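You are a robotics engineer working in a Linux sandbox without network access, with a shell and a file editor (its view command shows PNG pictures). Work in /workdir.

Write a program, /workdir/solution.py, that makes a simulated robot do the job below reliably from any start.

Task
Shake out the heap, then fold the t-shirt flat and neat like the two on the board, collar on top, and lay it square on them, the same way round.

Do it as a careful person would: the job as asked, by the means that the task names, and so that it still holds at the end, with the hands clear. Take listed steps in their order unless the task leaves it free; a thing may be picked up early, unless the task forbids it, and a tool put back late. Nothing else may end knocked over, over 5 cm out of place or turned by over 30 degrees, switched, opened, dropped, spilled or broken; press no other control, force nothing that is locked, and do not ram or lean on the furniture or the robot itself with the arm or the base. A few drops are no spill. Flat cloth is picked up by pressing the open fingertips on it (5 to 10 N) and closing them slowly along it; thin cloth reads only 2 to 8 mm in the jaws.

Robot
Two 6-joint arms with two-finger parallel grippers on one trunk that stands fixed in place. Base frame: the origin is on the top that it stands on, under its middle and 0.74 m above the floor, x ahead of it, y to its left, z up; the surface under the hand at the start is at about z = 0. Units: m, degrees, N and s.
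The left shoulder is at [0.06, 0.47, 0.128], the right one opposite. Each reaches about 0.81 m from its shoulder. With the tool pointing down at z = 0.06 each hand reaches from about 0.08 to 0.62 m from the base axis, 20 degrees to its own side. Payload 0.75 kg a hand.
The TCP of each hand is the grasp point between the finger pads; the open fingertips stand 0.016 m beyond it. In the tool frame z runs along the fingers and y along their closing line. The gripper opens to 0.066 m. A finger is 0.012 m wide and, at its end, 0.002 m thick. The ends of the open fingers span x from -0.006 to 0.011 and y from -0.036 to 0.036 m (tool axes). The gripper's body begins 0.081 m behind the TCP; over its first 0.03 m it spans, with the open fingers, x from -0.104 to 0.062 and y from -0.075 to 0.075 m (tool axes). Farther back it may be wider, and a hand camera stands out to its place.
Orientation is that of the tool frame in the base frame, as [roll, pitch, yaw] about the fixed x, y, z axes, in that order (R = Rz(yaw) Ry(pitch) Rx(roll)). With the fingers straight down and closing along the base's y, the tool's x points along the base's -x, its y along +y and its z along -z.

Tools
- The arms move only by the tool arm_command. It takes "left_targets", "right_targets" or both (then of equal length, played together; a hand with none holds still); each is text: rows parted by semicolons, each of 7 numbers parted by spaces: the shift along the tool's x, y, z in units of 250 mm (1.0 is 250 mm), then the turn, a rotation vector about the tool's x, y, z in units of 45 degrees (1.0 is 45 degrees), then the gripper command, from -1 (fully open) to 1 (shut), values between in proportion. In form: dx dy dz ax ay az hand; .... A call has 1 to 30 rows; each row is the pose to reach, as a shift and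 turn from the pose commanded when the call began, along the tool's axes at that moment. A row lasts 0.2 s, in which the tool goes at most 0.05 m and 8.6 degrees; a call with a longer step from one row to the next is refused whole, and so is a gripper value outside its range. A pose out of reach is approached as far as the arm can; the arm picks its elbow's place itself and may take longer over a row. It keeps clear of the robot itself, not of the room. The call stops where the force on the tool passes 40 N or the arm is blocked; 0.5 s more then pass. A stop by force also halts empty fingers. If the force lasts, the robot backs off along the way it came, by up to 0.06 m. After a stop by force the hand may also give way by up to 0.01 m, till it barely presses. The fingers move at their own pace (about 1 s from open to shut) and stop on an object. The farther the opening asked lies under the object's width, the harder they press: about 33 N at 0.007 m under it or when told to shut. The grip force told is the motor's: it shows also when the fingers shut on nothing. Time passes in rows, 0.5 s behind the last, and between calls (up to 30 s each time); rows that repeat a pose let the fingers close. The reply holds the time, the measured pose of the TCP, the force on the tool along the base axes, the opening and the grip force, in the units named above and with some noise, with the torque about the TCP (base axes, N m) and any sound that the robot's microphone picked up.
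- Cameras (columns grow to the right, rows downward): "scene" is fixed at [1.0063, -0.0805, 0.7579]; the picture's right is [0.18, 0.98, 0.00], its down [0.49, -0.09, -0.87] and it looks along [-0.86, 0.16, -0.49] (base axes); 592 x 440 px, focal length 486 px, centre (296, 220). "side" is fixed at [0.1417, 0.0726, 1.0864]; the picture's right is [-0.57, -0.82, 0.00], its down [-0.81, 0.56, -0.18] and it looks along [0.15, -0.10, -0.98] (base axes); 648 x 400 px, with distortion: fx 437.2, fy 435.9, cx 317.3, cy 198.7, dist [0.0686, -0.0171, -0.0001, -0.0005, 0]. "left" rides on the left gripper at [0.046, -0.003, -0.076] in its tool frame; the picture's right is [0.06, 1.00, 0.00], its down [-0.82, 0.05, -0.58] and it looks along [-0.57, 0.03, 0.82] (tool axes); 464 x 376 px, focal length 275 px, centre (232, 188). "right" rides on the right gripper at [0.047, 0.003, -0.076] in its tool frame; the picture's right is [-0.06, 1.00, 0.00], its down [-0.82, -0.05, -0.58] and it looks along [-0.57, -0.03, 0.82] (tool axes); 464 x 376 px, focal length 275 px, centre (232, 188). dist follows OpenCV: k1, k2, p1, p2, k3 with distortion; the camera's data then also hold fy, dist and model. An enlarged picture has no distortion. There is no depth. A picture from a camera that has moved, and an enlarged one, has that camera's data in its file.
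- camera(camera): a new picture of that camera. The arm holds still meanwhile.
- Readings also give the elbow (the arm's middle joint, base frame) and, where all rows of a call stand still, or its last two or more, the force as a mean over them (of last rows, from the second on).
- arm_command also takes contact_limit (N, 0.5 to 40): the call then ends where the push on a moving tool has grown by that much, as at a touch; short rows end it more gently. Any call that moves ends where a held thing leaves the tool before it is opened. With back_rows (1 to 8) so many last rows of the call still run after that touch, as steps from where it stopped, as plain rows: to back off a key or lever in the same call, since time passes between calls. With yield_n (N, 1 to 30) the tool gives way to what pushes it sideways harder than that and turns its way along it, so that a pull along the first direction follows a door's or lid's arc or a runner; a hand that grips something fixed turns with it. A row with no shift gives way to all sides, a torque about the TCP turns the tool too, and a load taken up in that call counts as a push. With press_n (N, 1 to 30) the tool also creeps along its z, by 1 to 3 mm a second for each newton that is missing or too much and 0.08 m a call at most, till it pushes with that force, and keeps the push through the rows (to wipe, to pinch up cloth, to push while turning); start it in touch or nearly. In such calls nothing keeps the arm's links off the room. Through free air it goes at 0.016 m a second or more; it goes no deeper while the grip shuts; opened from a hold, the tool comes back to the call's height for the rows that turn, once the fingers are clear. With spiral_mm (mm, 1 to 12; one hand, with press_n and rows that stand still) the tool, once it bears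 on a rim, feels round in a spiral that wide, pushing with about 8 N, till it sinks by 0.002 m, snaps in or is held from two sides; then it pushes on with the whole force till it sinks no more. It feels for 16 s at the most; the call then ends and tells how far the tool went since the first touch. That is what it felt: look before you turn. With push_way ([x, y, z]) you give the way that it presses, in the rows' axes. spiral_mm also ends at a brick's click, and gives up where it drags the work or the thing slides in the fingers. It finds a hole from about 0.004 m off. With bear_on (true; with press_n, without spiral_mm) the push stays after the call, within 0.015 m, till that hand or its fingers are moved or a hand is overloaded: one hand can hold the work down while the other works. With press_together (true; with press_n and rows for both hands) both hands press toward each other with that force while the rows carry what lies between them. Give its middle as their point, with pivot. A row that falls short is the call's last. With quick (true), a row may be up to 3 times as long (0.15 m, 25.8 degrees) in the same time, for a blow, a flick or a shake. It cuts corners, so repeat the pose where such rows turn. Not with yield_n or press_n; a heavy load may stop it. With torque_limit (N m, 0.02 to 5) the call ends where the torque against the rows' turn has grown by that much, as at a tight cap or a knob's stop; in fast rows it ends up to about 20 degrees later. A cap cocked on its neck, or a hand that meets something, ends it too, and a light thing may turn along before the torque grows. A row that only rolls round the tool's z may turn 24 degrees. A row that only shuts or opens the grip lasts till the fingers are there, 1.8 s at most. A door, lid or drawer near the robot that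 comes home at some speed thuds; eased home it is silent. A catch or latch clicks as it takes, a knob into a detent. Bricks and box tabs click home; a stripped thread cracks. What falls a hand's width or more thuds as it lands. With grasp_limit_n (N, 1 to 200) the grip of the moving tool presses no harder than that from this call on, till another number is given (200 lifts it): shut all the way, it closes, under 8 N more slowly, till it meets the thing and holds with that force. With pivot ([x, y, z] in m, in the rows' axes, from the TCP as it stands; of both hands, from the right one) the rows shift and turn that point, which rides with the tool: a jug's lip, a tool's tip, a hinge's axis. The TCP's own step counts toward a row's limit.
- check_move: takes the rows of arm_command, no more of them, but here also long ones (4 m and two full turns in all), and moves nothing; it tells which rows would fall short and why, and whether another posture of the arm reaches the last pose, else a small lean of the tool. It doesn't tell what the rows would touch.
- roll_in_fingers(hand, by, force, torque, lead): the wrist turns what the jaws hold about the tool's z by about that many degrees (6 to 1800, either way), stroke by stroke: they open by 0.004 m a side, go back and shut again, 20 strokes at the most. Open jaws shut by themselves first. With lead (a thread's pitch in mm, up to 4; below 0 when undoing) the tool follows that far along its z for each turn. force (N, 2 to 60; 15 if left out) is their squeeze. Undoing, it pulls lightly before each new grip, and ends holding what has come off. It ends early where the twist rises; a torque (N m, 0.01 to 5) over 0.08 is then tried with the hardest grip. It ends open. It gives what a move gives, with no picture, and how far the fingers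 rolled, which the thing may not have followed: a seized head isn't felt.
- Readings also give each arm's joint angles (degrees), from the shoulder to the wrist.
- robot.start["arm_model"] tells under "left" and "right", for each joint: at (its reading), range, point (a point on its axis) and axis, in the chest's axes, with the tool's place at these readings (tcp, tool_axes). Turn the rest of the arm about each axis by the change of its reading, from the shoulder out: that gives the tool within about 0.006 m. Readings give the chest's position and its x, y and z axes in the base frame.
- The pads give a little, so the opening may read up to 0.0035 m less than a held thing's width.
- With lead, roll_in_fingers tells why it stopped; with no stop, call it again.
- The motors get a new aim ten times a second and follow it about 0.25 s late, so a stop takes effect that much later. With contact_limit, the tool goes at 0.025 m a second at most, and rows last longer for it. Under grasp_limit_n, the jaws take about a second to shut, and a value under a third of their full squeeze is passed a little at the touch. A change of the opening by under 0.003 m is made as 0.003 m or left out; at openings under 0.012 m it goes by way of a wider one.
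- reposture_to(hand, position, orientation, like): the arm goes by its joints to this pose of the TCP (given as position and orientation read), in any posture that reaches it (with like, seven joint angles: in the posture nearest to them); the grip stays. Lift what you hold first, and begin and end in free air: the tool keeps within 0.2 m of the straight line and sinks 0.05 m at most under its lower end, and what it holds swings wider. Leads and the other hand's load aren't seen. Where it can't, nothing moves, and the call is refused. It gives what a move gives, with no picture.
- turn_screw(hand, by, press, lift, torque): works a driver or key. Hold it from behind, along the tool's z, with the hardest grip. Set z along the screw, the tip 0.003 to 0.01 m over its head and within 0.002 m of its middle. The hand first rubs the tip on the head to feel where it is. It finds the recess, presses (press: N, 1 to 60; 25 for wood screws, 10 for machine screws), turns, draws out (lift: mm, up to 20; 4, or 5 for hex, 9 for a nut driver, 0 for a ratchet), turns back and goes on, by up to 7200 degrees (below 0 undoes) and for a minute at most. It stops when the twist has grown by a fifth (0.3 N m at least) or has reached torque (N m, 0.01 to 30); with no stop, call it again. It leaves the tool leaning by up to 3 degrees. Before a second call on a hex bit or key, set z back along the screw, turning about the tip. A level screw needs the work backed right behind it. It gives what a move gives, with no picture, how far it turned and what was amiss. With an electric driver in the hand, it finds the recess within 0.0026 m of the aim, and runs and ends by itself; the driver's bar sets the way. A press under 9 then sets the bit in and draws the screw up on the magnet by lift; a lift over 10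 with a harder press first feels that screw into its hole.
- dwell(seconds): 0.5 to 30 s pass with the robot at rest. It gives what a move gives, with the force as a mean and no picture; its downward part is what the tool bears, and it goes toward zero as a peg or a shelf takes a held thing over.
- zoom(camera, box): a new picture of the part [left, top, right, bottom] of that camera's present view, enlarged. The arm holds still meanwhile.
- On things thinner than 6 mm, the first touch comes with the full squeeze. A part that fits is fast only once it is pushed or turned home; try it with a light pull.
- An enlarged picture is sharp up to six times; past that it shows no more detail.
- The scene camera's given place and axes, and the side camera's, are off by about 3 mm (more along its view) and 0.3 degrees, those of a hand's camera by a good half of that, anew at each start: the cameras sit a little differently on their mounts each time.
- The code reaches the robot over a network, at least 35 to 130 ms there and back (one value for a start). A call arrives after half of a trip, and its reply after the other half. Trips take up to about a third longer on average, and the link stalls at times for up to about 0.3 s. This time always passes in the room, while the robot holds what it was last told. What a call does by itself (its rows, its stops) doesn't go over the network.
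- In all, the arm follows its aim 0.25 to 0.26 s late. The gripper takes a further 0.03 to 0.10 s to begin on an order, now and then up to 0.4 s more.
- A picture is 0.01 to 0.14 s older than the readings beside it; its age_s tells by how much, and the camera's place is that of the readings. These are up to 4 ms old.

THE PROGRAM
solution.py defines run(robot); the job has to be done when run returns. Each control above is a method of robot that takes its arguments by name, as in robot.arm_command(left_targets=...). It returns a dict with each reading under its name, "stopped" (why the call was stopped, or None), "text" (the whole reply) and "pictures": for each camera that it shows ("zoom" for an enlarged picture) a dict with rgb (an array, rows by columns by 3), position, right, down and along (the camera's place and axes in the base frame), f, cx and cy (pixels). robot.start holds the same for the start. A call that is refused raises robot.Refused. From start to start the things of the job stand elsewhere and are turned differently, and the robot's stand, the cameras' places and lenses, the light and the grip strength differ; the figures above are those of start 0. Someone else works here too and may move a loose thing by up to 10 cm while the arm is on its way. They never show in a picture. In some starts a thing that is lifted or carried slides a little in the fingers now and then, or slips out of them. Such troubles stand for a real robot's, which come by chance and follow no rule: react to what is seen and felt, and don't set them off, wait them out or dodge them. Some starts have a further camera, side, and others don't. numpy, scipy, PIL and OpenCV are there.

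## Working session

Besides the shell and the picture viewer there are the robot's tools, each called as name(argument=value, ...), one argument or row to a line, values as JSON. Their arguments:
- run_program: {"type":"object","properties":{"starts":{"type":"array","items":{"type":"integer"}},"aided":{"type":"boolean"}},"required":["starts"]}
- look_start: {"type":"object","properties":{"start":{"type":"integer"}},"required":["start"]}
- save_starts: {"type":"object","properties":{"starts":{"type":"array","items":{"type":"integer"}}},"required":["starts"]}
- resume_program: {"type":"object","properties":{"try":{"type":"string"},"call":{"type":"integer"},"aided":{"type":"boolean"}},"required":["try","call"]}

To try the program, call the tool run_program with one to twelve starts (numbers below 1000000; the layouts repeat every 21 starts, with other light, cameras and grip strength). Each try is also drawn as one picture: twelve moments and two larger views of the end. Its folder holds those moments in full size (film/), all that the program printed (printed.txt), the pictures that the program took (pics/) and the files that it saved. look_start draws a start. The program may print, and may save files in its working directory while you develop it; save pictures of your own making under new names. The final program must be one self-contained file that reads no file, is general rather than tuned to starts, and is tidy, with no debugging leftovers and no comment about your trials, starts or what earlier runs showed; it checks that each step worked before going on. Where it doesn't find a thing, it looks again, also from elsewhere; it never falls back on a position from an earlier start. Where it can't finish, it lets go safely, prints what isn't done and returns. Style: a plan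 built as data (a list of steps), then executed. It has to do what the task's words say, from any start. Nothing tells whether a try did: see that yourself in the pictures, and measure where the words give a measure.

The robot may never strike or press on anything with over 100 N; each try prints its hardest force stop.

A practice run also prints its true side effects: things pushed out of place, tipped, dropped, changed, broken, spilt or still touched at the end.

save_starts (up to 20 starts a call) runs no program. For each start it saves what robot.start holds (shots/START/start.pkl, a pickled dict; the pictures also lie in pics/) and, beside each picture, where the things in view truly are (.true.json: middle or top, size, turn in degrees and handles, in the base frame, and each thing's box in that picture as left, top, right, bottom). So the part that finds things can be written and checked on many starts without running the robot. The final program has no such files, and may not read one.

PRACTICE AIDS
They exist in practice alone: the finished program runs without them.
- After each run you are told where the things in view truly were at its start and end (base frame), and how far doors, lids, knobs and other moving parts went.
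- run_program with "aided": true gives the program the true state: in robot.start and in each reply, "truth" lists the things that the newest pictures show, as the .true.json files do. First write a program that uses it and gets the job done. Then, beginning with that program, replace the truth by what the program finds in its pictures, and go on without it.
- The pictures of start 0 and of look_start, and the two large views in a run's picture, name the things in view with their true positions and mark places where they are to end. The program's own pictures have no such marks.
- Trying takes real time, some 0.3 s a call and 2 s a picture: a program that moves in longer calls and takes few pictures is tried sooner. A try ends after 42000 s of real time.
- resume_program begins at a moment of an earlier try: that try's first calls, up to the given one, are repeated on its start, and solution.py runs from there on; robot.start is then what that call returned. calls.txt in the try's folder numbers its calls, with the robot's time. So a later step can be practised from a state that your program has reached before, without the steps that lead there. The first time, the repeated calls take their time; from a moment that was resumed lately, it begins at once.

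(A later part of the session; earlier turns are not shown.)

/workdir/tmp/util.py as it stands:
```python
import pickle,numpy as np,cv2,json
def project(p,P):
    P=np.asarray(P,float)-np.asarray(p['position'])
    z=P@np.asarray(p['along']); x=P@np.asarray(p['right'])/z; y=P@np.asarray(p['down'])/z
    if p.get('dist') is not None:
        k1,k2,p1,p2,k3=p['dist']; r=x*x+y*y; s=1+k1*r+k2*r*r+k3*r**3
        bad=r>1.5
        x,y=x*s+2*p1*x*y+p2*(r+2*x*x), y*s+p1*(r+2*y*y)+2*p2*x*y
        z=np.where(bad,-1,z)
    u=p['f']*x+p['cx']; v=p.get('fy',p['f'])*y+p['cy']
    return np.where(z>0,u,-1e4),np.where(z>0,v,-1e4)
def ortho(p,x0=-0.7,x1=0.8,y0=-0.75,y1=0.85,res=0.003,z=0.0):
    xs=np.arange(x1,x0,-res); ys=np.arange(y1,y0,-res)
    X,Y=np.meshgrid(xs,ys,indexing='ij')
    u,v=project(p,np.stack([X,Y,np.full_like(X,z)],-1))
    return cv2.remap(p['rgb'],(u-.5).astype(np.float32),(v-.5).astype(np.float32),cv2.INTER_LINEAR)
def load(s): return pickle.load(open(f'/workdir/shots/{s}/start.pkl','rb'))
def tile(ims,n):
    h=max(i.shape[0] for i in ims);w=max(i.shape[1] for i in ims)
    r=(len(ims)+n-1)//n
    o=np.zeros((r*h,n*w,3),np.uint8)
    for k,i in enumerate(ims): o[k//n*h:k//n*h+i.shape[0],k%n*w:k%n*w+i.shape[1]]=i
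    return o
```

View /workdir/tmp/o.png

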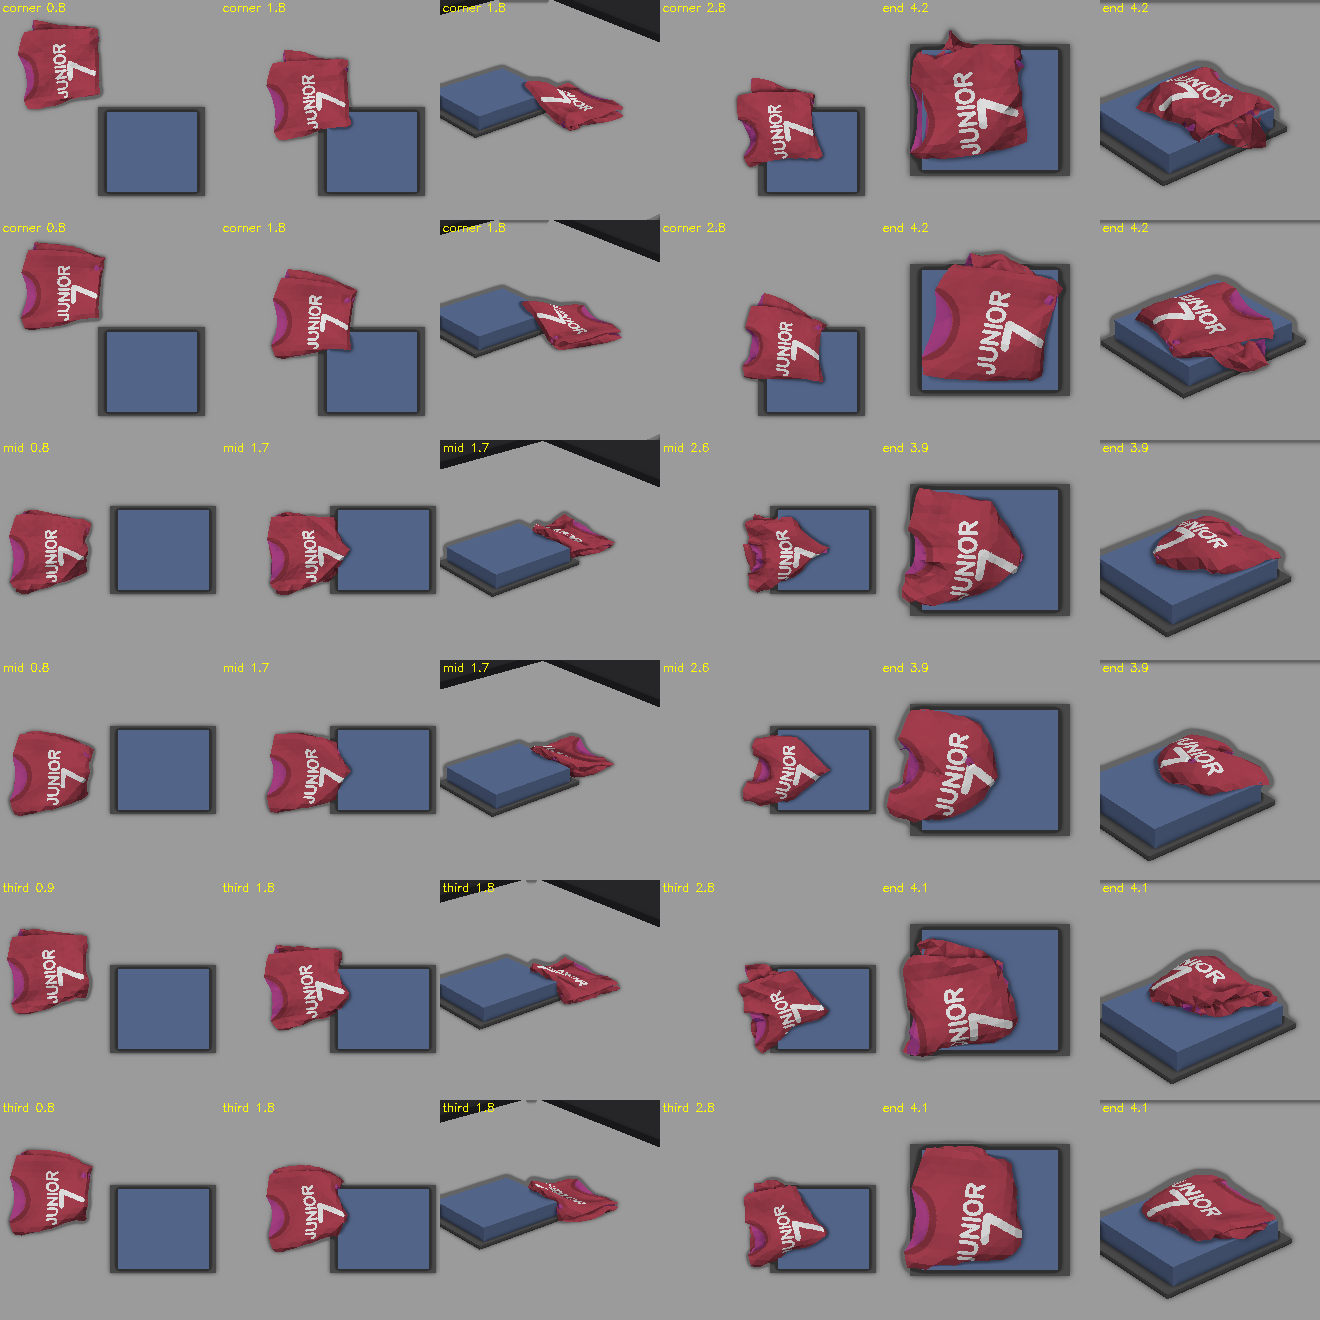

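```bash
cd /workdir; cat src/b_arms.py src/e_hands.py; ls runs/008_start7/pics | tail -30 | tr '\n' ' '; cat shots/7/pics/*side.true.json | head -c 2500
```

```text
# Poses. A pose is the place of the fingertips, three angles and the opening of the jaws. The tilt leans
# the fingers away from their shoulder, the lean sideways, and the roll turns the hand about them.
X, Y, Z, TILT, LEAN, ROLL, OPENING = range(7)


def pose(place, tilt=0, lean=0, roll=0, opening=0):
    return np.array([*place, tilt, lean, roll, opening], float)


def changed(old, xy=None, z=None, tilt=None, lean=None, roll=None, opening=None):
    new = old.copy()
    for part, value in zip((np.s_[:2], Z, TILT, LEAN, ROLL, OPENING), (xy, z, tilt, lean, roll, opening)):
        if value is not None:
            new[..., part] = value
    return new


def other(hand):
    return HANDS[hand == 'left']


def azimuth(hand, place):
    return bearing(np.asarray(place)[..., :2] - SHOULDER[hand][:2])


def tool_axes(hand, poses):
    angles = np.column_stack([azimuth(hand, poses), 180 - poses[:, TILT], poses[:, LEAN]])
    roll = Rotation.from_euler('z', poses[:, ROLL, None], degrees=True)
    return (Rotation.from_euler('ZYX', angles, degrees=True) * roll).as_matrix()


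def poses_from(hand, tip, axes, opening):
    """The poses with the fingertips at one place and the given stack of tool axes."""
    own = Rotation.from_euler('z', -azimuth(hand, tip), degrees=True) * Rotation.from_matrix(axes)
    return np.array([pose(tip, wrap(180 - a), b, c, opening) for a, b, c in own.as_euler('YXZ', degrees=True)])


def skeleton(hand, poses):
    """Tool axes, wrist and elbow for each pose, and whether the joints allow it."""
    axes = tool_axes(hand, poses)
    wrist = poses[:, :3] - (HAND + FINGERTIP) * axes[:, :, 2]
    arm = wrist - SHOULDER[hand]
    span = np.linalg.norm(arm, axis=1)
    out = np.linalg.norm(arm[:, :2], axis=1)
    upper = np.arctan2(out, arm[:, 2]) - np.arccos(np.clip((UPPER_ARM ** 2 + span ** 2 - FOREARM ** 2) / (2 * UPPER_ARM * span), -1, 1))
    elbow = SHOULDER[hand] + UPPER_ARM * raised(unit(arm[:, :2]) * np.sin(upper)[:, None], np.cos(upper))
    bend = np.degrees(np.arccos(np.clip((unit(wrist - elbow) * axes[:, :, 2]).sum(1), -1, 1)))
    ahead = (arm[:, :2] * heading(azimuth(hand, poses))).sum(1)
    allowed = (span < 0.59) & (span > 0.13) & (ahead > 0.08) & (abs(np.degrees(upper) + 5) < 82) & (bend < 121)
    twist = abs(poses[:, LEAN] / np.tan(np.radians(bend.clip(1))))
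    return axes, wrist, elbow, allowed & (twist < 70) & (abs(poses[:, ROLL]) + twist < 165)


def balls(hand, poses):
    """The hand and its arm as balls: their centres for each pose, and their radii."""
    axes, wrist, elbow, _ = skeleton(hand, poses)
    centres = poses[:, None, :3] + np.einsum('nij,kj->nki', axes, HAND_BALLS[:, :3])
    links = [a + (b - a) * share for a, b in ((wrist, elbow), (elbow, SHOULDER[hand])) for share in np.arange(1, 7) / 6]
    return np.concatenate([centres, np.stack(links, 1)], 1), np.r_[HAND_BALLS[:, 3], [0.033] * len(links)]


def clearance(hand, poses, room):
    """The gap that each pose leaves to the robot and to the room: maps of the distance from things, with their heights."""
    centres, radii = balls(hand, poses)
    gaps = [from_segment(centres, a, b) - radii - radius for a, b, radius in MAST]
    centres, radii = centres[:, :len(HAND_BALLS)], HAND_BALLS[:, 3]
    for shoulder in SHOULDER.values():
        gaps.append(from_segment(centres, shoulder * [1, 1, -1], shoulder) - radii - 0.075)
        gaps.append(np.maximum(distance(centres[..., :2], shoulder[:2]) - 0.115, centres[..., 2] - 0.035) - radii)
    gaps += [np.maximum(lookup(field, centres), centres[..., 2] - height) - radii for field, height in room]
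    gaps.append((centres[..., 2] - radii)[:, 2:])
    return np.where(skeleton(hand, poses)[3], np.concatenate(gaps, 1).min(1), -1)


def gap_between(poses):
    """The gap between the two arms, for each pair of their poses."""
    (a, radii), (b, _) = (balls(hand, poses[hand]) for hand in HANDS)
    squares = (a * a).sum(2)[:, :, None] + (b * b).sum(2)[:, None] - 2 * a @ b.transpose(0, 2, 1)
    return (np.sqrt(abs(squares)) - radii[:, None] - radii).min((1, 2))


def leg(poses, speed=0.25, swing=False, rows=1):
    """A stretch of a move: a pose for each moving hand, reached on a line or by a swing round its shoulder."""
    return dict(poses=poses, speed=speed, swing=swing, rows=rows)


SHARES = np.linspace(0, 1, 21)
SHIFTS = np.array([pose((0, 0, 0), tilt, lean) for tilt in range(-56, 81, 8) for lean in range(-36, 37, 12)])


def between(hand, start, end, swing):
    """Poses from start to end that bend round the mast. In a wide swing the arm draws in first, to pass the other arm."""
    poses = changed(start + (end - start) * SHARES[:, None], opening=end[OPENING])
    centre, angles = SHOULDER[hand][:2], azimuth(hand, [start, end])
    if swing and np.ptp(angles) > 15:
        first, last = distance([start[:2], end[:2]], centre)
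        radii = np.interp(SHARES, (0, 0.35, 0.65, 1), (first, min(first, 0.32), min(last, 0.32), last))
        poses[:, :2] = centre + heading(np.interp(SHARES, (0.2, 0.8), angles)) * radii[:, None]
    aside = poses[:, :2] - np.column_stack([np.interp(poses[:, Z], (0.08, 0.58), (0, MAST[1][1][0])), 0 * SHARES])
    gaps = distance(aside, 0)
    poses[:, :2] += unit(aside) * np.maximum(min(gaps[0], gaps[-1], 0.14) - gaps, 0)[:, None]
    return poses


def eased(hand, poses, rivals, room):
    """The poses, tilted and leant as little and as smoothly as it takes to keep in reach and clear of the other arm's."""
    def gaps(own, others):
        return np.minimum(clearance(hand, own, room), gap_between({hand: own, other(hand): others}) - 0.008)

    if distance(poses[0, :3], poses[-1, :3]) < 0.05:
        return poses
    plain = gaps(poses, rivals)
    if plain.min() >= min(plain[0], plain[-1], 0.012) - 0.002 and plain[-1] > -0.01:
        return poses
    trials = poses[1:, None] + SHIFTS
    trials[abs(trials[..., LEAN]) < 6, LEAN] = 0
    lack = np.clip(0.015 - gaps(trials.reshape(-1, 7), np.repeat(rivals[1:], len(SHIFTS), 0)), 0, 0.06)
    costs = 2000 * lack.reshape(len(trials), -1) + distance(SHIFTS, 0) / 50
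    if plain[-1] > -0.01:
        trials[-1], costs[-1] = poses[-1], 1000 * distance(SHIFTS, 0)
    changes = (distance(SHIFTS[:, None], SHIFTS) / 12) ** 2
    totals, onward = [changes[distance(SHIFTS, 0).argmin()] + costs[0]], 0
    for cost in costs[1:]:
        totals.append((totals[-1] + changes).min(1) + cost)
    for i in reversed(range(len(costs))):
        best = np.argmin(totals[i] + onward)
        poses[i + 1], onward = trials[i, best], changes[best]
    return poses


def path(start, legs, room):
    """The poses of each hand, row by row, from the start poses on."""
    rows = {hand: start[hand][None] for hand in HANDS}
    for stretch in legs:
        fine = {hand: between(hand, rows[hand][-1], stretch['poses'].get(hand, rows[hand][-1]), stretch['swing']) for hand in HANDS}
        step, turn = min(stretch['speed'] * ROW_TIME, 0.14), np.clip(stretch['speed'] * 50, 7.5, 22)
        effort = 1e-6
        for hand in stretch['poses']:
            poses = fine[hand] = eased(hand, fine[hand], fine[other(hand)], room)
            turns = Rotation.from_matrix(tool_axes(hand, poses))
            effort = np.maximum(effort, distance(poses[1:, :3], poses[:-1, :3]) / step)
            effort = np.maximum(effort, np.degrees((turns[1:] * turns[:-1].inv()).magnitude()) / turn)
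        effort = np.r_[0, effort.cumsum()]
        count = max(stretch['rows'], int(np.ceil(effort[-1] - 0.02)))
        marks = np.arange(1, count + 1) / count * effort[-1]
        for hand in HANDS:
            rows[hand] = np.vstack([rows[hand], np.column_stack([np.interp(marks, effort, part) for part in fine[hand].T])])
    return rows


class Arms:
    """Moves the hands along legs and keeps track of what they were told and where they are."""

    def __init__(self, robot):
        self.robot, self.reading, self.room = robot, robot.start, []
        self.aim = {hand: self.measured(hand) for hand in HANDS}
        for hand in HANDS:
            self.aim[hand][OPENING] = JAWS if self.aim[hand][OPENING] > 0.02 else 0

    def measured(self, hand):
        axes = Rotation.from_euler('xyz', self.reading[hand + '_orientation'], degrees=True).as_matrix()
        tip = self.reading[hand + '_position'] + FINGERTIP * axes[:, 2]
        return poses_from(hand, tip, axes[None], self.reading[hand + '_opening'])[0]

    def holds(self, hand):
        return self.aim[hand][OPENING] == 0 and self.reading[hand + '_opening'] > EMPTY_JAWS

    def move(self, *legs, **options):
        """Play the legs. Tells whether they ended at the touch that the options ask for."""
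        rows = path(self.aim, legs, self.room)
        hands = [hand for hand in HANDS if any(hand in stretch['poses'] for stretch in legs)]
        turns = {hand: Rotation.from_matrix(tool_axes(hand, rows[hand])) for hand in hands}
        first, total = 0, len(rows['left']) - 1
        while first < total:
            last = min(first + 30, total)
            while any((turns[hand][first:last + 1] * turns[hand][first].inv()).magnitude().max() > 2.9 for hand in hands):
                last -= 1
            if self.send({hand: rows[hand][first:last + 1] for hand in hands}, options):
                return True
            first = last
        return False

    def send(self, rows, options):
        targets, quick = {}, False
        for hand, poses in rows.items():
            axes = tool_axes(hand, poses)
            shifts = (poses[:, :3] - FINGERTIP * axes[:, :, 2] - poses[0, :3] + FINGERTIP * axes[0, :, 2]) @ axes[0]
            turns = Rotation.from_matrix(axes[0].T @ axes)
            quick |= distance(shifts[1:], shifts[:-1]).max() > 0.0495 or (turns[1:] * turns[:-1].inv()).magnitude().max() > 0.148
            table = np.column_stack([shifts / 0.25, turns.as_rotvec() * 4 / np.pi, 1 - 2 * poses[:, OPENING] / JAWS])[1:]
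            targets[hand + '_targets'] = '; '.join(' '.join(f'{value:.5f}' for value in row) for row in table)
        try:
            self.reading = self.robot.arm_command(**targets, **options, **({'quick': True} if quick else {}))
        except self.robot.Refused as refusal:
            raise Trouble(f'a move was refused: {refusal}')
        stopped = self.reading['stopped']
        short = any(distance(self.measured(hand)[:3], poses[-1, :3]) > 0.045 for hand, poses in rows.items())
        for hand, poses in rows.items():
            self.aim[hand] = poses[-1].copy()
            if stopped or short or 'press_n' in options:
                self.aim[hand][:OPENING] = self.measured(hand)[:OPENING]
        if stopped and 'contact_limit' in options:
            return True
        if stopped or (short and 'press_n' not in options):
            raise Trouble(f'a move was stopped: {stopped}' if stopped else 'a move fell short')
        return False


PARK = {'left': pose((0.31, 0.52, 0.28), opening=JAWS), 'right': pose((0.27, -0.48, 0.28), opening=JAWS)}


def stop(places, speed=0.25, turn=0, point=(0, 0)):
    """A place for each hand on a route. The jaws turn by turn, and the fingers point that many degrees aside."""
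    return dict(places=places, speed=speed, turn=turn, point=np.asarray(point))


def line_turn(before, after):
    """How far the line between the hands turns."""
    return wrap(bearing(np.subtract(after['left'], after['right'])) - bearing(np.subtract(before['left'], before['right'])))


class Hands:
    """Pinches, carries and lets go of cloth, in poses that keep clear of the robot and the room."""

    def __init__(self, arms, eyes):
        self.arms, self.eyes = arms, eyes

    def holding(self):
        return [hand for hand in HANDS if self.arms.holds(hand)]

    def check(self, hands):
        if not all(self.arms.holds(hand) for hand in hands):
            raise Trouble('the cloth slipped out')

    def cheapest(self, options):
        """Of each hand's poses with their costs, the cheapest with room to spare, and the cost."""
        short = {}
        for hand, (poses, costs) in options.items():
            gap = clearance(hand, poses, self.arms.room)
            costs = costs + 60 * np.maximum(0.025 - gap, 0) + 1000 * (gap < 0)
            best = np.argsort(costs)[:24]
            short[hand] = poses[best], costs[best]
        picks = np.array(list(itertools.product(*(range(len(costs)) for _, costs in short.values()))))
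        poses = {hand: short[hand][0][picks[:, i]] for i, hand in enumerate(short)}
        total = sum(short[hand][1][picks[:, i]] for i, hand in enumerate(short))
        if len(short) == 2:
            gap = gap_between(poses)
            total = total + 60 * np.maximum(0.04 - gap, 0) + 1000 * (gap < 0.012)
        if total.min() >= 1000:
            raise Trouble('there is no room for the hands')
        return {hand: poses[hand][total.argmin()] for hand in poses}, total.min()

    def pinches(self, targets, ends=None, turn=0, leeway=90, surface=0.0, kept=()):
        """Poses that pinch at each hand's (place, way of closing) and can go on, turning, to its end; and their cost."""
        options = {hand: (self.arms.aim[hand][None], np.zeros(1)) for hand in kept}
        for hand, (place, way) in targets.items():
            twist, lean, flip = np.array(list(itertools.product(range(-leeway, leeway + 1, 15), range(-45, 46, 9), (0, 180)))).T
            closing = raised(heading(bearing(way) + twist + flip), 0)
            fingers = Rotation.from_rotvec(closing * lean[:, None], degrees=True).apply((0, 0, -1))
            poses = poses_from(hand, raised(place, surface + 0.004), np.stack([np.cross(closing, fingers), closing, fingers], -1), PINCH)
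            later = poses[:, ROLL] - turn + (wrap(azimuth(hand, ends[hand]) - azimuth(hand, place)) if ends else 0)
            options[hand] = poses, abs(twist) / 35 + abs(lean) / 25 + (poses[:, ROLL] / 130) ** 2 + (later / 130) ** 4
        poses, cost = self.cheapest(options)
        return {hand: poses[hand] for hand in targets}, cost

    def pinch(self, poses, view):
        """Press the open fingertips on the cloth and shut them, once it is sure that the cloth still lies as in the view."""
        high, low = ({hand: changed(p, z=p[Z] + height) for hand, p in poses.items()} for height in (0.15, 0.035))
        self.arms.move(*self.release(poses), leg(high, 0.7, swing=True), leg(low, 0.4))
        if not self.holding() and self.eyes.has_moved(view, poses.values()):
            raise Miss('the shirt was moved')
        down = {hand: changed(p, xy=2 * p[:2] - self.arms.measured(hand)[:2], z=p[Z] + 0.002) for hand, p in poses.items()}
        shut = {hand: changed(p, opening=0) for hand, p in down.items()}
        self.arms.move(leg(down, 0.12), leg(down, rows=3), leg(shut), press_n=7)
        if set(poses) - set(self.holding()):
            raise Miss('a pinch caught no cloth')

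    def route(self, stops, start=None):
        """Legs through the stops, and their cost. The jaws of two hands turn with the line between them."""
        last, legs, total = dict(start or self.arms.aim), [], 0
        twisted = dict.fromkeys(HANDS, 0)
        tilt, share, twist = np.array(list(itertools.product(range(-50, 121, 10), (0, 0.5, 1), (0, -20, 20, -45, 45, -80, 80, -120, 120)))).T
        for places, speed, turn, point in (s.values() for s in stops):
            options, rolls = {}, {}
            for hand, place in places.items():
                lean, forward = Frame((0, 0), azimuth(hand, place)).local(point)
                rolls[hand] = last[hand][ROLL] - twisted[hand] + wrap(azimuth(hand, place) - azimuth(hand, last[hand])) - turn
                poses = changed(np.tile(pose(place), (len(tilt), 1)), tilt=tilt, lean=lean * share, roll=rolls[hand] + twist)
                costs = abs(twist) / 30 + abs(tilt - last[hand][TILT]) / 90 + abs(lean) * (1 - share) / 35
                options[hand] = poses, costs + abs(tilt - forward - max(200 * place[Z] - 40, 0)) / 35
            poses, cost = self.cheapest(options)
            twisted.update({hand: poses[hand][ROLL] - rolls[hand] for hand in poses})
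            legs.append(leg(poses, speed))
            last.update(poses)
            total += cost
        return legs, total

    def carry(self, stops):
        self.arms.move(*self.route(stops)[0])
        self.check(stops[0]['places'])

    def hoist(self, places, turn=0):
        """Lift the cloth, let it hang from the places, and shake it."""
        now = {hand: self.arms.aim[hand][:3] for hand in places}
        clear = {hand: raised(p[:2], max(p[Z], 0.16)) for hand, p in now.items()}
        half = {hand: (clear[hand] + places[hand]) / 2 for hand in places}
        for hand, place in half.items():
            place[:2] += heading(azimuth(hand, place)) * max(0.23 - distance(place[:2], SHOULDER[hand][:2]), 0)
        legs, _ = self.route([stop(clear, 0.35), stop(half, 0.5, turn / 2), stop(places, 0.5, turn / 2)])
        up = legs[-1]['poses']
        down = {hand: changed(p, z=p[Z] - 0.12) for hand, p in up.items()}
        self.arms.move(*legs, *[leg(down, 0.7), leg(up, 0.7)] * 2)
        self.check(places)

    def release(self, hands):
        """Legs that open the jaws and rise out of the cloth."""
        here = {hand: changed(self.arms.aim[hand], opening=max(self.arms.aim[hand][OPENING], PINCH)) for hand in hands}
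        legs = [leg(here)] if any(self.arms.aim[hand][OPENING] == 0 for hand in hands) else []
        if any(p[Z] < 0.15 for p in here.values()):
            legs.append(leg({hand: changed(p, z=p[Z] + 0.04) for hand, p in here.items()}, 0.2))
            legs.append(leg({hand: changed(p, z=max(p[Z] + 0.04, 0.17)) for hand, p in here.items()}, 0.6))
        return legs

    def park(self, hands=HANDS):
        """Let go and get out of the cameras' way."""
        if any(distance(self.arms.aim[hand][:3], PARK[hand][:3]) > 0.01 for hand in hands):
            self.arms.move(*self.release(hands), leg({hand: PARK[hand] for hand in hands}, 0.7, swing=True))


class Sites:
    """Finds the places on the table that leave the most room for each piece of work."""

    def __init__(self, eyes):
        self.room, self.sweep = eyes.room, eyes.sweep
        self.off_robot = 4 * np.min([distance(GRID, 0) - MAST[0][2], *(distance(GRID, foot[:2]) - 0.08 for foot in SHOULDER.values())], 0)
        self.access = {hand: self.access_map(hand) for hand in HANDS}
        self.reach = {hand: 0.75 - distance(GRID, SHOULDER[hand][:2]) for hand in HANDS}
        self.middle = GRID.reshape(-1, 2)[np.min([self.room, *self.access.values()], 0).argmax()]

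    def access_map(self, hand):
        """How deep each place lies in the part of the table where the hand can pinch."""
        places = raised(GRID[3::6, 3::6].reshape(-1, 2), 0.005)
        good = np.zeros(len(places), bool)
        for tilt, roll in ((0, 0), (0, 90), (20, 0), (40, 0)):
            good |= clearance(hand, np.hstack([places, np.tile((tilt, 0, roll, 0), (len(places), 1))]), [(self.room, CLUTTER)]) > 0
        return 3 * depth_in(np.kron(good.reshape(CELLS // 6, -1), np.ones((6, 6))) > 0)

    def roomiest(self, needs, angles, reach):
        """The frame that best meets needs of (map, local places, least depth), and the margin that is left."""
        def rate(place):
            margins = [lookup(field, place(points)).min(1) - least for field, points, least in needs]
            return -0.01 * np.log(np.exp(np.divide(margins, -0.01).clip(-50, 50)).sum(0))

        frame, _ = best_frame(rate, self.middle, angles, reach, 0.025)
        return best_frame(rate, frame.origin, frame.angle + np.arange(-6, 7, 3), 0.02, 0.005)

    @functools.cache
    def lane(self, hand, length):
        """Where one hand can trail that length of cloth along the table. It ends at the origin, and t runs to the tail."""
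        tail = lattice(0.06, 0.09, 0.045) + (0, length - 0.02)
        return self.roomiest([(self.room, np.vstack([tail, lattice(0.05, 0.1, 0.05) + (0, 0.18)]), 0), (self.room, (0, 0), 0.03),
                              (self.access[hand], (0, 0), 0), (self.reach[hand], (0, length), 0.02),
                              (self.access[other(hand)], tail, 0)], range(-70, 1, 10) if hand == 'left' else range(40, 111, 10), 0.4)[0]

    def landing(self, width):
        """Where both hands can draw the shirt out. They end on either side of the origin, and t runs to the tail."""
        corner = (0.24 if width < 0.33 else 0.15, 0.28)
        needs = [(self.off_robot, lattice(width / 2, 0.1, 0.02) + (0, 0.1), 0), (self.sweep, lattice(0.16, 0.15, 0.05) + (0, 0.2), -0.025),
                 (self.sweep, np.add(corner, [(0, 0), (0, 0.12)]), 0.01), (self.room, (-0.11, 0.28), -0.01),
                 (self.access['right'], corner, 0), (self.access['left'], corner, 0)]
        for hand, s in zip(HANDS, (-width / 2, width / 2)):
            needs += [(self.access[hand], (s, 0), 0), (self.room, (s, 0), 0), (self.reach[hand], (s, 0.36), 0.02),
                      (-3 * self.reach[hand], lattice(0.01, 0.15, 0.05) + (s, 0.2), -3 * 0.58)]
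        return self.roomiest(needs, range(5, 46, 10), 0.25)[0]

    def berths(self):
        """Where the shirt can lie and be folded, its hem toward the left arm and its near side at s > 0; and the margins."""
        swept = np.vstack([lattice(0.17, 0.215, 0.04) - (0.06, 0), lattice(0.04, 0.08, 0.04) + (-0.28, 0.11)])
        needs = [(self.room, lattice(0.1, 0.215, 0.035), -0.005), (self.sweep, swept, -0.025), (self.off_robot, swept, 0),
                 (self.room, [(-0.15, -0.2), (-0.245, 0.12)], 0.005),
                 (self.access['left'], [(-0.15, -0.2), (0.14, -0.2), (0, -0.21)], 0.01), (self.reach['left'], [(-0.26, -0.2), (0, 0.14)], 0),
                 (self.access['right'], [(-0.245, 0.12), (0.12, 0.12), (0, -0.21)], 0), (self.reach['right'], (-0.22, 0.12), 0.04)]
        return [self.roomiest(needs, [angle], 0.2) for angle in range(-78, -41, 6)]
097_left.json 097_left.png 099_left.json 099_left.png 101_left.json 101_left.png 103_left.json 103_left.png 106_left.json 106_left.png 108_left.json 108_left.png 110_left.json 110_left.png 112_left.json 112_left.png 114_side.json 114_side.png 115_scene.json 115_scene.png 117_side.json 117_side.png 118_scene.json 118_scene.png 123_scene.json 123_scene.png 125_scene.json 125_scene.png 126_side.json 126_side.png {"time_s": 0.0, "things": [{"name": "junior t-shirt", "centre": [-0.041, -0.155, 0.035], "corners": [[-0.009, -0.242, 0.01], [0.083, -0.126, 0.004], [-0.092, -0.064, 0.006], [-0.157, -0.178, 0.01]], "top_z": 0.126, "own_corners": [[0.019, -0.101, 0.002], [-0.022, -0.167, 0.001], [-0.123, -0.097, 0.001], [0.053, -0.164, 0.003]], "lies_open": 0.17, "neck": [-0.144, -0.182, 0.002], "box": [305, 282, 369, 372]}, {"name": "shirt tub", "centre": [0.371, -0.277, 0.045], "size": [0.31, 0.235, 0.09], "yaw": 50.0, "tilt":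 0, "foot_top_z": [0.0, 0.09], "box": [329, 132, 455, 254]}]}
```

```bash
cd /workdir/tmp; python - <<'E'
import cv2,numpy as np
from util import tile
r='../runs/008_start7/pics/'
ims=[cv2.imread(r+f) for f in ['108_left.png','112_left.png','114_side.png','115_scene.png','125_scene.png','126_side.png']]
cv2.imwrite('o.png',tile(ims,3))
E
ls ../runs/008_start7/ ../runs/008_start7/film
```

```text
../runs/008_start7/:
calls.txt
film
film.png
log.txt
pics
printed.txt
solution.py

../runs/008_start7/film:
00_0s.png
01_12s.png
02_30s.png
03_47s.png
04_69s.png
05_83s.png
06_99s.png
07_109s.png
08_121s.png
09_134s.png
10_156s.png
11_172s.png
```

View /workdir/tmp/o.png

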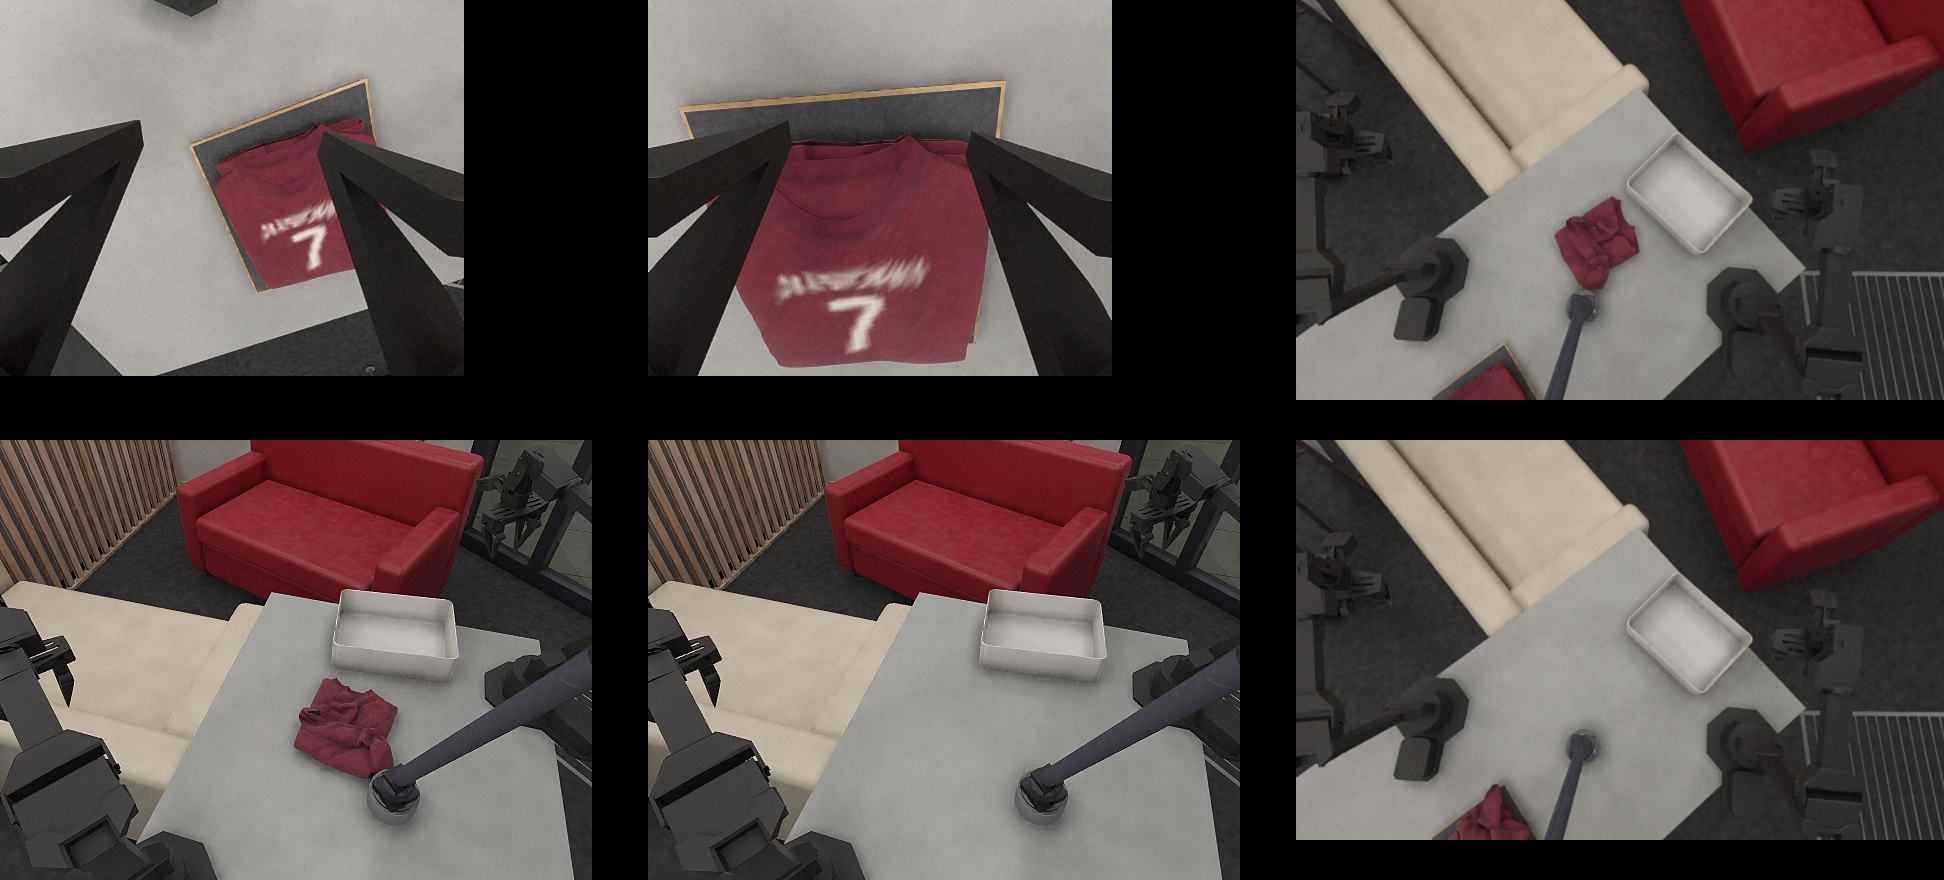

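```bash
cd /workdir; python - <<'E'
import json,glob,numpy as np
for s in range(21):
    th={}
    for k in (s,s+21,s+42):
        for f in glob.glob(f'shots/{k}/pics/*.true.json'):
            for t in json.load(open(f))['things']: th.setdefault(t['name'],t)
    o=f'{s:2d} '
    for n,t in th.items():
        if 'tub' in n:
            a=np.radians(t['yaw']); R=np.array([[np.cos(a),-np.sin(a)],[np.sin(a),np.cos(a)]]); C=np.array(t['centre'][:2])+(np.array([[1,1],[-1,1],[-1,-1],[1,-1]])*t['size'][:2]/2)@R.T
            C=C[np.argsort(-C[:,1])][:3]; o+=f"tub {t['centre'][:2]} {t['yaw']:.0f} {C.round(2).tolist()} "
        elif 'junior t-shirt'!=n: o+=f"| {n[:12]} {t['centre']} {t.get('size')} {t.get('yaw')} "
    print(o)
E
cat sim/fake.py | head -120
```

```text
 0 tub [0.428, -0.277] 36 [[0.48, -0.09], [0.23, -0.27], [0.62, -0.28]] 
 1 tub [0.446, -0.274] 38 [[0.5, -0.09], [0.64, -0.27], [0.25, -0.28]] 
 2 tub [0.463, -0.283] 43 [[0.5, -0.09], [0.66, -0.26], [0.27, -0.3]] 
 3 tub [0.436, -0.32] 59 [[0.42, -0.13], [0.62, -0.25], [0.26, -0.39]] 
 4 tub [0.355, -0.306] 42 [[0.39, -0.11], [0.55, -0.29], [0.16, -0.32]] 
 5 tub [0.37, -0.245] 48 [[0.39, -0.05], [0.56, -0.21], [0.18, -0.28]] 
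 6 tub [0.391, -0.333] 49 [[0.4, -0.14], [0.58, -0.29], [0.2, -0.37]] 
 7 tub [0.371, -0.277] 50 [[0.38, -0.08], [0.56, -0.23], [0.18, -0.32]] 
 8 tub [0.458, -0.271] 57 [[0.44, -0.08], [0.64, -0.21], [0.28, -0.34]] 
 9 tub [0.372, -0.26] 42 [[0.41, -0.07], [0.57, -0.24], [0.18, -0.28]] 
10 tub [0.382, -0.238] 52 [[0.38, -0.04], [0.57, -0.19], [0.19, -0.29]] 
11 tub [0.349, -0.273] 48 [[0.37, -0.08], [0.54, -0.24], [0.16, -0.31]] 
12 tub [0.362, -0.221] 53 [[0.36, -0.03], [0.55, -0.17], [0.17, -0.27]] 
13 tub [0.421, -0.289] 22 [[0.52, -0.12], [0.23, -0.24], [0.61, -0.34]] 
14 tub [0.495, -0.285] 54 [[0.49, -0.09], [0.68, -0.23], [0.31, -0.34]] 
15 tub [0.475, -0.32] 38 [[0.52, -0.13], [0.67, -0.32], [0.28, -0.32]] 
16 tub [0.395, -0.258] 40 [[0.44, -0.07], [0.59, -0.25], [0.2, -0.27]] 
17 tub [0.364, -0.245] 47 [[0.38, -0.05], [0.56, -0.21], [0.17, -0.28]] 
18 tub [0.341, -0.228] 42 [[0.38, -0.04], [0.53, -0.21], [0.15, -0.24]] 
19 tub [0.34, -0.235] 37 [[0.39, -0.05], [0.15, -0.23], [0.53, -0.24]] 
20 tub [0.368, -0.259] 44 [[0.4, -0.07], [0.56, -0.24], [0.17, -0.28]] 
import numpy as np, cv2, pickle, json, glob, os, time
from scipy.spatial.transform import Rotation as Rot
from cloth import Cloth, raster, v4
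SH = {'left': np.array([0.06, 0.47, 0.128]), 'right': np.array([0.06, -0.47, 0.128])}
I3 = np.eye(3)
def rz(a): a = np.radians(a); return np.array([[np.cos(a), -np.sin(a), 0], [np.sin(a), np.cos(a), 0], [0, 0, 1]])
def ik(h, p, R):
    w = p - 0.2 * R[:, 2] - SH[h]; r = np.hypot(w[0], w[1]); d = np.hypot(r, w[2]); az = np.degrees(np.arctan2(w[1], w[0]))
    if d > 0.604: return 'the arm is stretched'
    if d < 0.08 or r < 0.03: return "the arm can't take that pose from this posture"
    b = np.arctan2(r, w[2]); a1 = b - np.arccos((0.3058 ** 2 + d * d - 0.09) / (2 * 0.3058 * d)); a2 = b + np.arccos((0.09 + d * d - 0.3058 ** 2) / (0.6 * d))
    q2 = np.degrees(a1) - 11.22; q4 = np.degrees(a2) - q2
    F = rz(az) @ Rot.from_euler('y', a2).as_matrix(); M = F.T @ R
    q5 = np.degrees(np.arctan2(M[1, 2], M[0, 2])); q6 = np.degrees(np.arccos(np.clip(M[2, 2], -1, 1)))
    if abs(q5) > 90 and q6 < 60: q5 = (q5 + 360) % 360 - 180; q6 = -q6
    if abs(q6) < 1: q5 = 0
    N = (rz(q5) @ Rot.from_euler('y', q6, degrees=True).as_matrix()).T @ M; q7 = np.degrees(np.arctan2(N[1, 0], N[0, 0]))
    q = np.array([az, q2, q4, q5, q6, q7])
    for i, (lo, hi) in enumerate(((-175, 175), (-104, 70), (2, 178), (-175, 175), (-105, 126), (-175, 175))):
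        if not lo <= q[i] <= hi: return f'joint {i + 1} at its end'
    return q, SH[h] + rz(az) @ np.array([np.sin(a1), 0, np.cos(a1)]) * 0.3058, w + SH[h]
def segd(P, a, b):
    t = np.clip((P - a) @ (b - a) / ((b - a) @ (b - a)), 0, 1); return np.linalg.norm(P - a - t[:, None] * (b - a), axis=1)
def balls(h, p, R, k, op):
    L = [(0, s * op / 2, .01, .008) for s in (-1, 1)] + [(0, s * (op / 4 + .025), -.04, .02) for s in (-1, 1)] + [(0, s * .048, -.1, .028) for s in (-1, 1)] + [(-.075, 0, -.1, .03), (.04, 0, -.095, .023), (0, 0, -.15, .04), (0, 0, -.2, .035)]
    L = np.array(L); P = p + L[:, :3] @ R.T
    return np.vstack([P, np.linspace(k[2], k[1], 7)[1:], np.linspace(k[1], SH[h], 6)[1:4]]), np.r_[L[:, 3], [.03] * 9]
def selfhit(h, P, r):
    if (segd(P, np.array([0, 0, .08]), np.array([-.16, 0, .58])) - r < .03).any(): return True
    if (segd(P, np.array([0, 0, -.1]), np.array([0, 0, .04])) - r < .055).any(): return True
    if (np.linalg.norm(P - [-.135, -.02, .67], axis=1) - r < .08).any(): return True
    for S in SH.values():
        Q = P[:10] - S * [1, 1, 0]; d = np.hypot(Q[:, 0], Q[:, 1])
        if ((d - r[:10] < .11) & (Q[:, 2] - r[:10] < .03)).any() or ((d - r[:10] < .06) & (Q[:, 2] - r[:10] < .11)).any(): return True
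    return False
CUBE = np.array([[x, y, z] for x in (-1, 1) for y in (-1, 1) for z in (-1, 1)], float)
CT = np.array([[0, 1, 3], [0, 3, 2], [4, 6, 7], [4, 7, 5], [0, 4, 5], [0, 5, 1], [2, 3, 7], [2, 7, 6], [0, 2, 6], [0, 6, 4], [1, 5, 7], [1, 7, 3]])
def rod(a, b, r):
    a = np.array(a, float); b = np.array(b, float); z = b - a; L = np.linalg.norm(z); z = z / L; x = np.cross(z, [.01, 1, .02]); x /= np.linalg.norm(x)
    return (a + b) / 2, np.stack([x, np.cross(z, x), z], 1), (r, r, L / 2)
def grid(c, R, h, n):
    g = np.linspace(-1, 1, n + 1); P = np.array([[x * h[0], y * h[1], 0] for x in g for y in g]) @ R.T + c
    T = [t for i in range(n) for j in range(n) for k in [i * (n + 1) + j] for t in ([k, k + n + 1, k + 1], [k + 1, k + n + 1, k + n + 2])]
    return P, np.array(T)
PRINT = np.zeros((440, 540), np.uint8); cv2.putText(PRINT, 'JUNIOR', (195, 135), 0, 1.4, 255, 6); cv2.putText(PRINT, '7', (238, 215), 0, 3.2, 255, 13)
cv2.ellipse(PRINT, (270, 0), (60, 52), 0, 0, 180, 60, 12)
class Fake:
    class Refused(Exception): pass
    def __init__(s, start, seed=0, state=None, side=True, slip=0.0, film=False, double=False, ghost=0, **kw):
        s.ghost = ghost
        s.rng = r = np.random.RandomState(seed * 7919 + start); S = pickle.load(open(f'/workdir/shots/{start}/start.pkl', 'rb')); s.S = S
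        s.par = dict(bend=r.uniform(.012, .03), mu=r.uniform(.45, .8), mug=r.uniform(.4, .7), th=.003); s.par.update(kw)
        s.c = Cloth(0.018, double, **s.par); th = {}
        for f in glob.glob(f'/workdir/shots/{start}/pics/*.true.json'):
            for t in json.load(open(f))['things']: th[t['name']] = t
        t = th['shirt tub']; s.tub = np.array(t['centre']), rz(t['yaw']); s.pyaw = r.uniform(-72, -32); s.pile = np.array([r.uniform(-.33, -.21), r.uniform(.145, .235), 0]); Rp = s.Rp = rz(s.pyaw)
        s.table = (np.array([.06, .06, 0]) * .7 + np.array([-1, 1, 0]) * .0, rz(45), (.378, .76))
        s.solid = [(s.table[0] - [0, 0, .02], s.table[1], (.378, .76, .02), 0, (150, 152, 152)), (np.array([0, 0, -.84]), I3, (3, 3, .1), 0, None),
                   (rz(45) @ [.75, -.3, -.5], rz(45), (.29, .35, .25), 0, (205, 195, 172)),
                   (s.pile + [0, 0, .005], Rp, (.12, .145, .005), 0, (70, 68, 70)), (s.pile + [0, 0, .03], Rp, (.0975, .112, .01), .01, 'pile'),
                   (np.array([0, 0, .04]), I3, (0, 0, .04), .04, (110, 110, 112)), (*rod([0, 0, .08], [-.16, 0, .58], .002), .016, (60, 62, 80)), (np.array([-.135, -.02, .67]), I3, (.04, .05, .04), 0, (40, 42, 50))]
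        for h in SH: s.solid += [(SH[h] * [1, 1, 0] + [0, 0, .01], I3, (.085, .085, .01), 0, (45, 45, 45)), (SH[h] * [1, 1, 0] + [0, 0, .06], I3, (0, 0, .04), .05, (45, 45, 45)), (SH[h] * [1, 1, 0] + [-.14, 0, .04], I3, (.06, .045, .04), 0, (45, 45, 45))]
        for ax, hh in ((0, (.003, .1175, .045)), (1, (.155, .003, .045))):
            for sg in (-1, 1): s.solid.append((s.tub[0] + s.tub[1][:, ax] * sg * (.155, .1175)[ax], s.tub[1], hh, .004, (195, 195, 188)))
        s.solid.append((s.tub[0] - [0, 0, .043], s.tub[1], (.155, .1175, .002), 0, (178, 178, 172)))
        s.fixed = [b[:4] for b in s.solid[:-5]] + [(s.tub[0] - [0, 0, .05], s.tub[1], (.135, .0975, .075), .02)]
        s.fixed[0] = (s.table[0] - [0, 0, .03], s.table[1], (.36, .74, .001), .029); s.fixed[4] = (s.pile + [0, 0, .01], Rp, (.0875, .102, .02), .02); s.c.boxes(s.fixed)
        s.cast = r.uniform(.85, 1.15, 3) * r.uniform(.85, 1.2); s.cams = {k: v for k, v in S['pictures'].items() if k == 'scene' or (k == 'side' and side)}
        s.camerr = {k: (r.normal(0, .002, 3), Rot.from_rotvec(r.normal(0, np.radians(.2 if k in s.cams else 1.8), 3)).as_matrix()) for k in ('scene', 'side', 'left', 'right')}
        s.t = 0; s.awake = 0; s.calls = 0; s.notes = []; s.A = {}; s.slip = slip; s.film = [] if film else None; s.delay = r.uniform(.04, .13); s.hand_cam = {}
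        for h in SH:
            p = np.array(S[h + '_position']); R = Rot.from_euler('xyz', S[h + '_orientation'], degrees=True).as_matrix(); c = S['pictures'][h]
            s.hand_cam[h] = R.T @ (c['position'] - p), R.T @ np.stack([c['right'], c['down'], c['along']], 1)
            s.A[h] = a = dict(cp=p.copy(), cR=R.copy(), p=p.copy(), R=R.copy(), op=.066, want=.066, q=[], off=r.normal(0, .0025, 3), sag=r.normal(0, .002, 3) - [0, 0, .006], att={}, held=False, F=np.zeros(3), layers=0, k=ik(h, p, R)); a['p'] = p + a['sag']
        if state is None:
            X = np.load(r.choice(sorted(glob.glob('/workdir/sim/heaps%s/*.npy' % ('' if double else '1'))))); c = th['junior t-shirt']['centre']; X = X @ rz(r.uniform(0, 360)).T; X[:, :2] += np.array(c[:2]) - [0, .01] - (X.max(0) + X.min(0))[:2] / 2; s.c.X[:, :3] = X
        elif callable(state): state(s.c)
        else: s.c.X[:, :3] = state
        for i in range(40): s.c.step()
        s.c.still = 99; s.cpu = time.process_time()
        s.start = s.reply(None, list(s.cams) + list(SH)); s.start['arm_model'] = S['arm_model']; s.cpu = time.process_time()
    def warn(s, m):
        if not s.notes or s.notes[-1][1] != m: s.notes.append((round(s.t, 1), m))
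    def floor(s, P):
        q = (P - s.pile) @ s.Rp
        if abs(q[0]) < .105 and abs(q[1]) < .12: return .05
        if abs(q[0]) < .12 and abs(q[1]) < .145: return .01
        q = (P - s.table[0]) @ s.table[1]
        return 0.0 if abs(q[0]) < .378 else -.2
    def tips(s, a, p=None): return [(a['p'] + a['off'] if p is None else p) + a['R'] @ [.002, sg * (a['op'] / 2 + .001), .016] for sg in (-1, 1)]
    def span(s):
        a, b = s.A['left'], s.A['right']
        if not (a['held'] and b['held']): return 0
        i, j = list(a['att']), list(b['att']); c = s.c
        g = np.linalg.norm(c.uv[i][:, None] - c.uv[j][None], axis=2) + (c.lay[i][:, None] * c.lay[j][None] < 0) * .03
        return (np.linalg.norm(c.X[i, :3][:, None] - c.X[j, :3][None], axis=2) - g * 1.02).max()
    def tick(s):
        c = s.c; ai = []; at = []; near = False; over = max(0, s.span()); bx = []
        for h, a in s.A.items():
            a['q'].append((a['cp'].copy(), a['cR'])); p, R = a['q'][0]; a['q'] = a['q'][-7:]; p = p + a['sag']; a['F'] = np.zeros(3)
            if over > 0:
                o = s.A['left' if h == 'right' else 'right']; d = o['p'] - a['p']; d /= np.linalg.norm(d); a['F'] += d * over * 1500; p = p + d * over * 1.5
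                if over * 1500 > 35: s.warn('overstretch')
            old = a['p']; a['p'] = old + (p - old) * .17; a['R'] = a['R'] @ Rot.from_rotvec(Rot.from_matrix(a['R'].T @ R).as_rotvec() * .17).as_matrix() if np.abs(a['R'] - R).max() > 1e-4 else R
            pen = max(s.floor(t) + .003 - t[2] for t in s.tips(a))
            if pen > 0: a['p'][2] += pen; a['F'][2] += pen / .17 * 900
            a['touch'] = pen > -.001; d = np.clip(a['want'] - a['op'], -.0014, .0014); a['op'] += d; P = a['p'] + a['off']; Q = (c.X[:, :3] - P) @ a['R']; att = a['att']; gap = max(a['op'], .006) / 2
            if d > 0 and a['held']: a['held'] = False; att.clear()
            if a['held'] and s.slip and P[2] > .1 and s.rng.rand() < s.slip * .02: a['held'] = False; att.clear(); s.warn('SLIP ' + h)
            if not a['held']:
                if (d >= 0 and a['p'][2] - old[2] > 1e-4 and not a['touch']) or d > 0: att.clear()
                for sg, t in zip((-1, 1), s.tips(a)):
                    D = c.X[:, :3] - t; m = np.zeros(c.n, bool)
                    if d <= 0 and (a['p'][2] - old[2] < -1e-4 or d < 0): m = (np.hypot(D[:, 0], D[:, 1]) < .0115) & (D[:, 2] > -.006) & (D[:, 2] < .006)
                    if d < 0: m |= (abs(Q[:, 0]) < .012) & (Q[:, 2] > -.025) & (Q[:, 2] < .019) & (abs(Q[:, 1] - sg * gap) < .003)
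                    for i in np.where(m)[0]:
                        if i not in att: att[i] = (sg, Q[i] - [0, sg * gap, 0])
                if d < 0 and a['op'] < .001:
                    for i in np.where((abs(Q[:, 0]) < .012) & (Q[:, 2] > -.025) & (Q[:, 2] < .019) & (abs(Q[:, 1]) < .007))[0]: att.setdefault(i, (0, Q[i]))
                    a['held'] = bool(att); a['layers'] = len(att)
```

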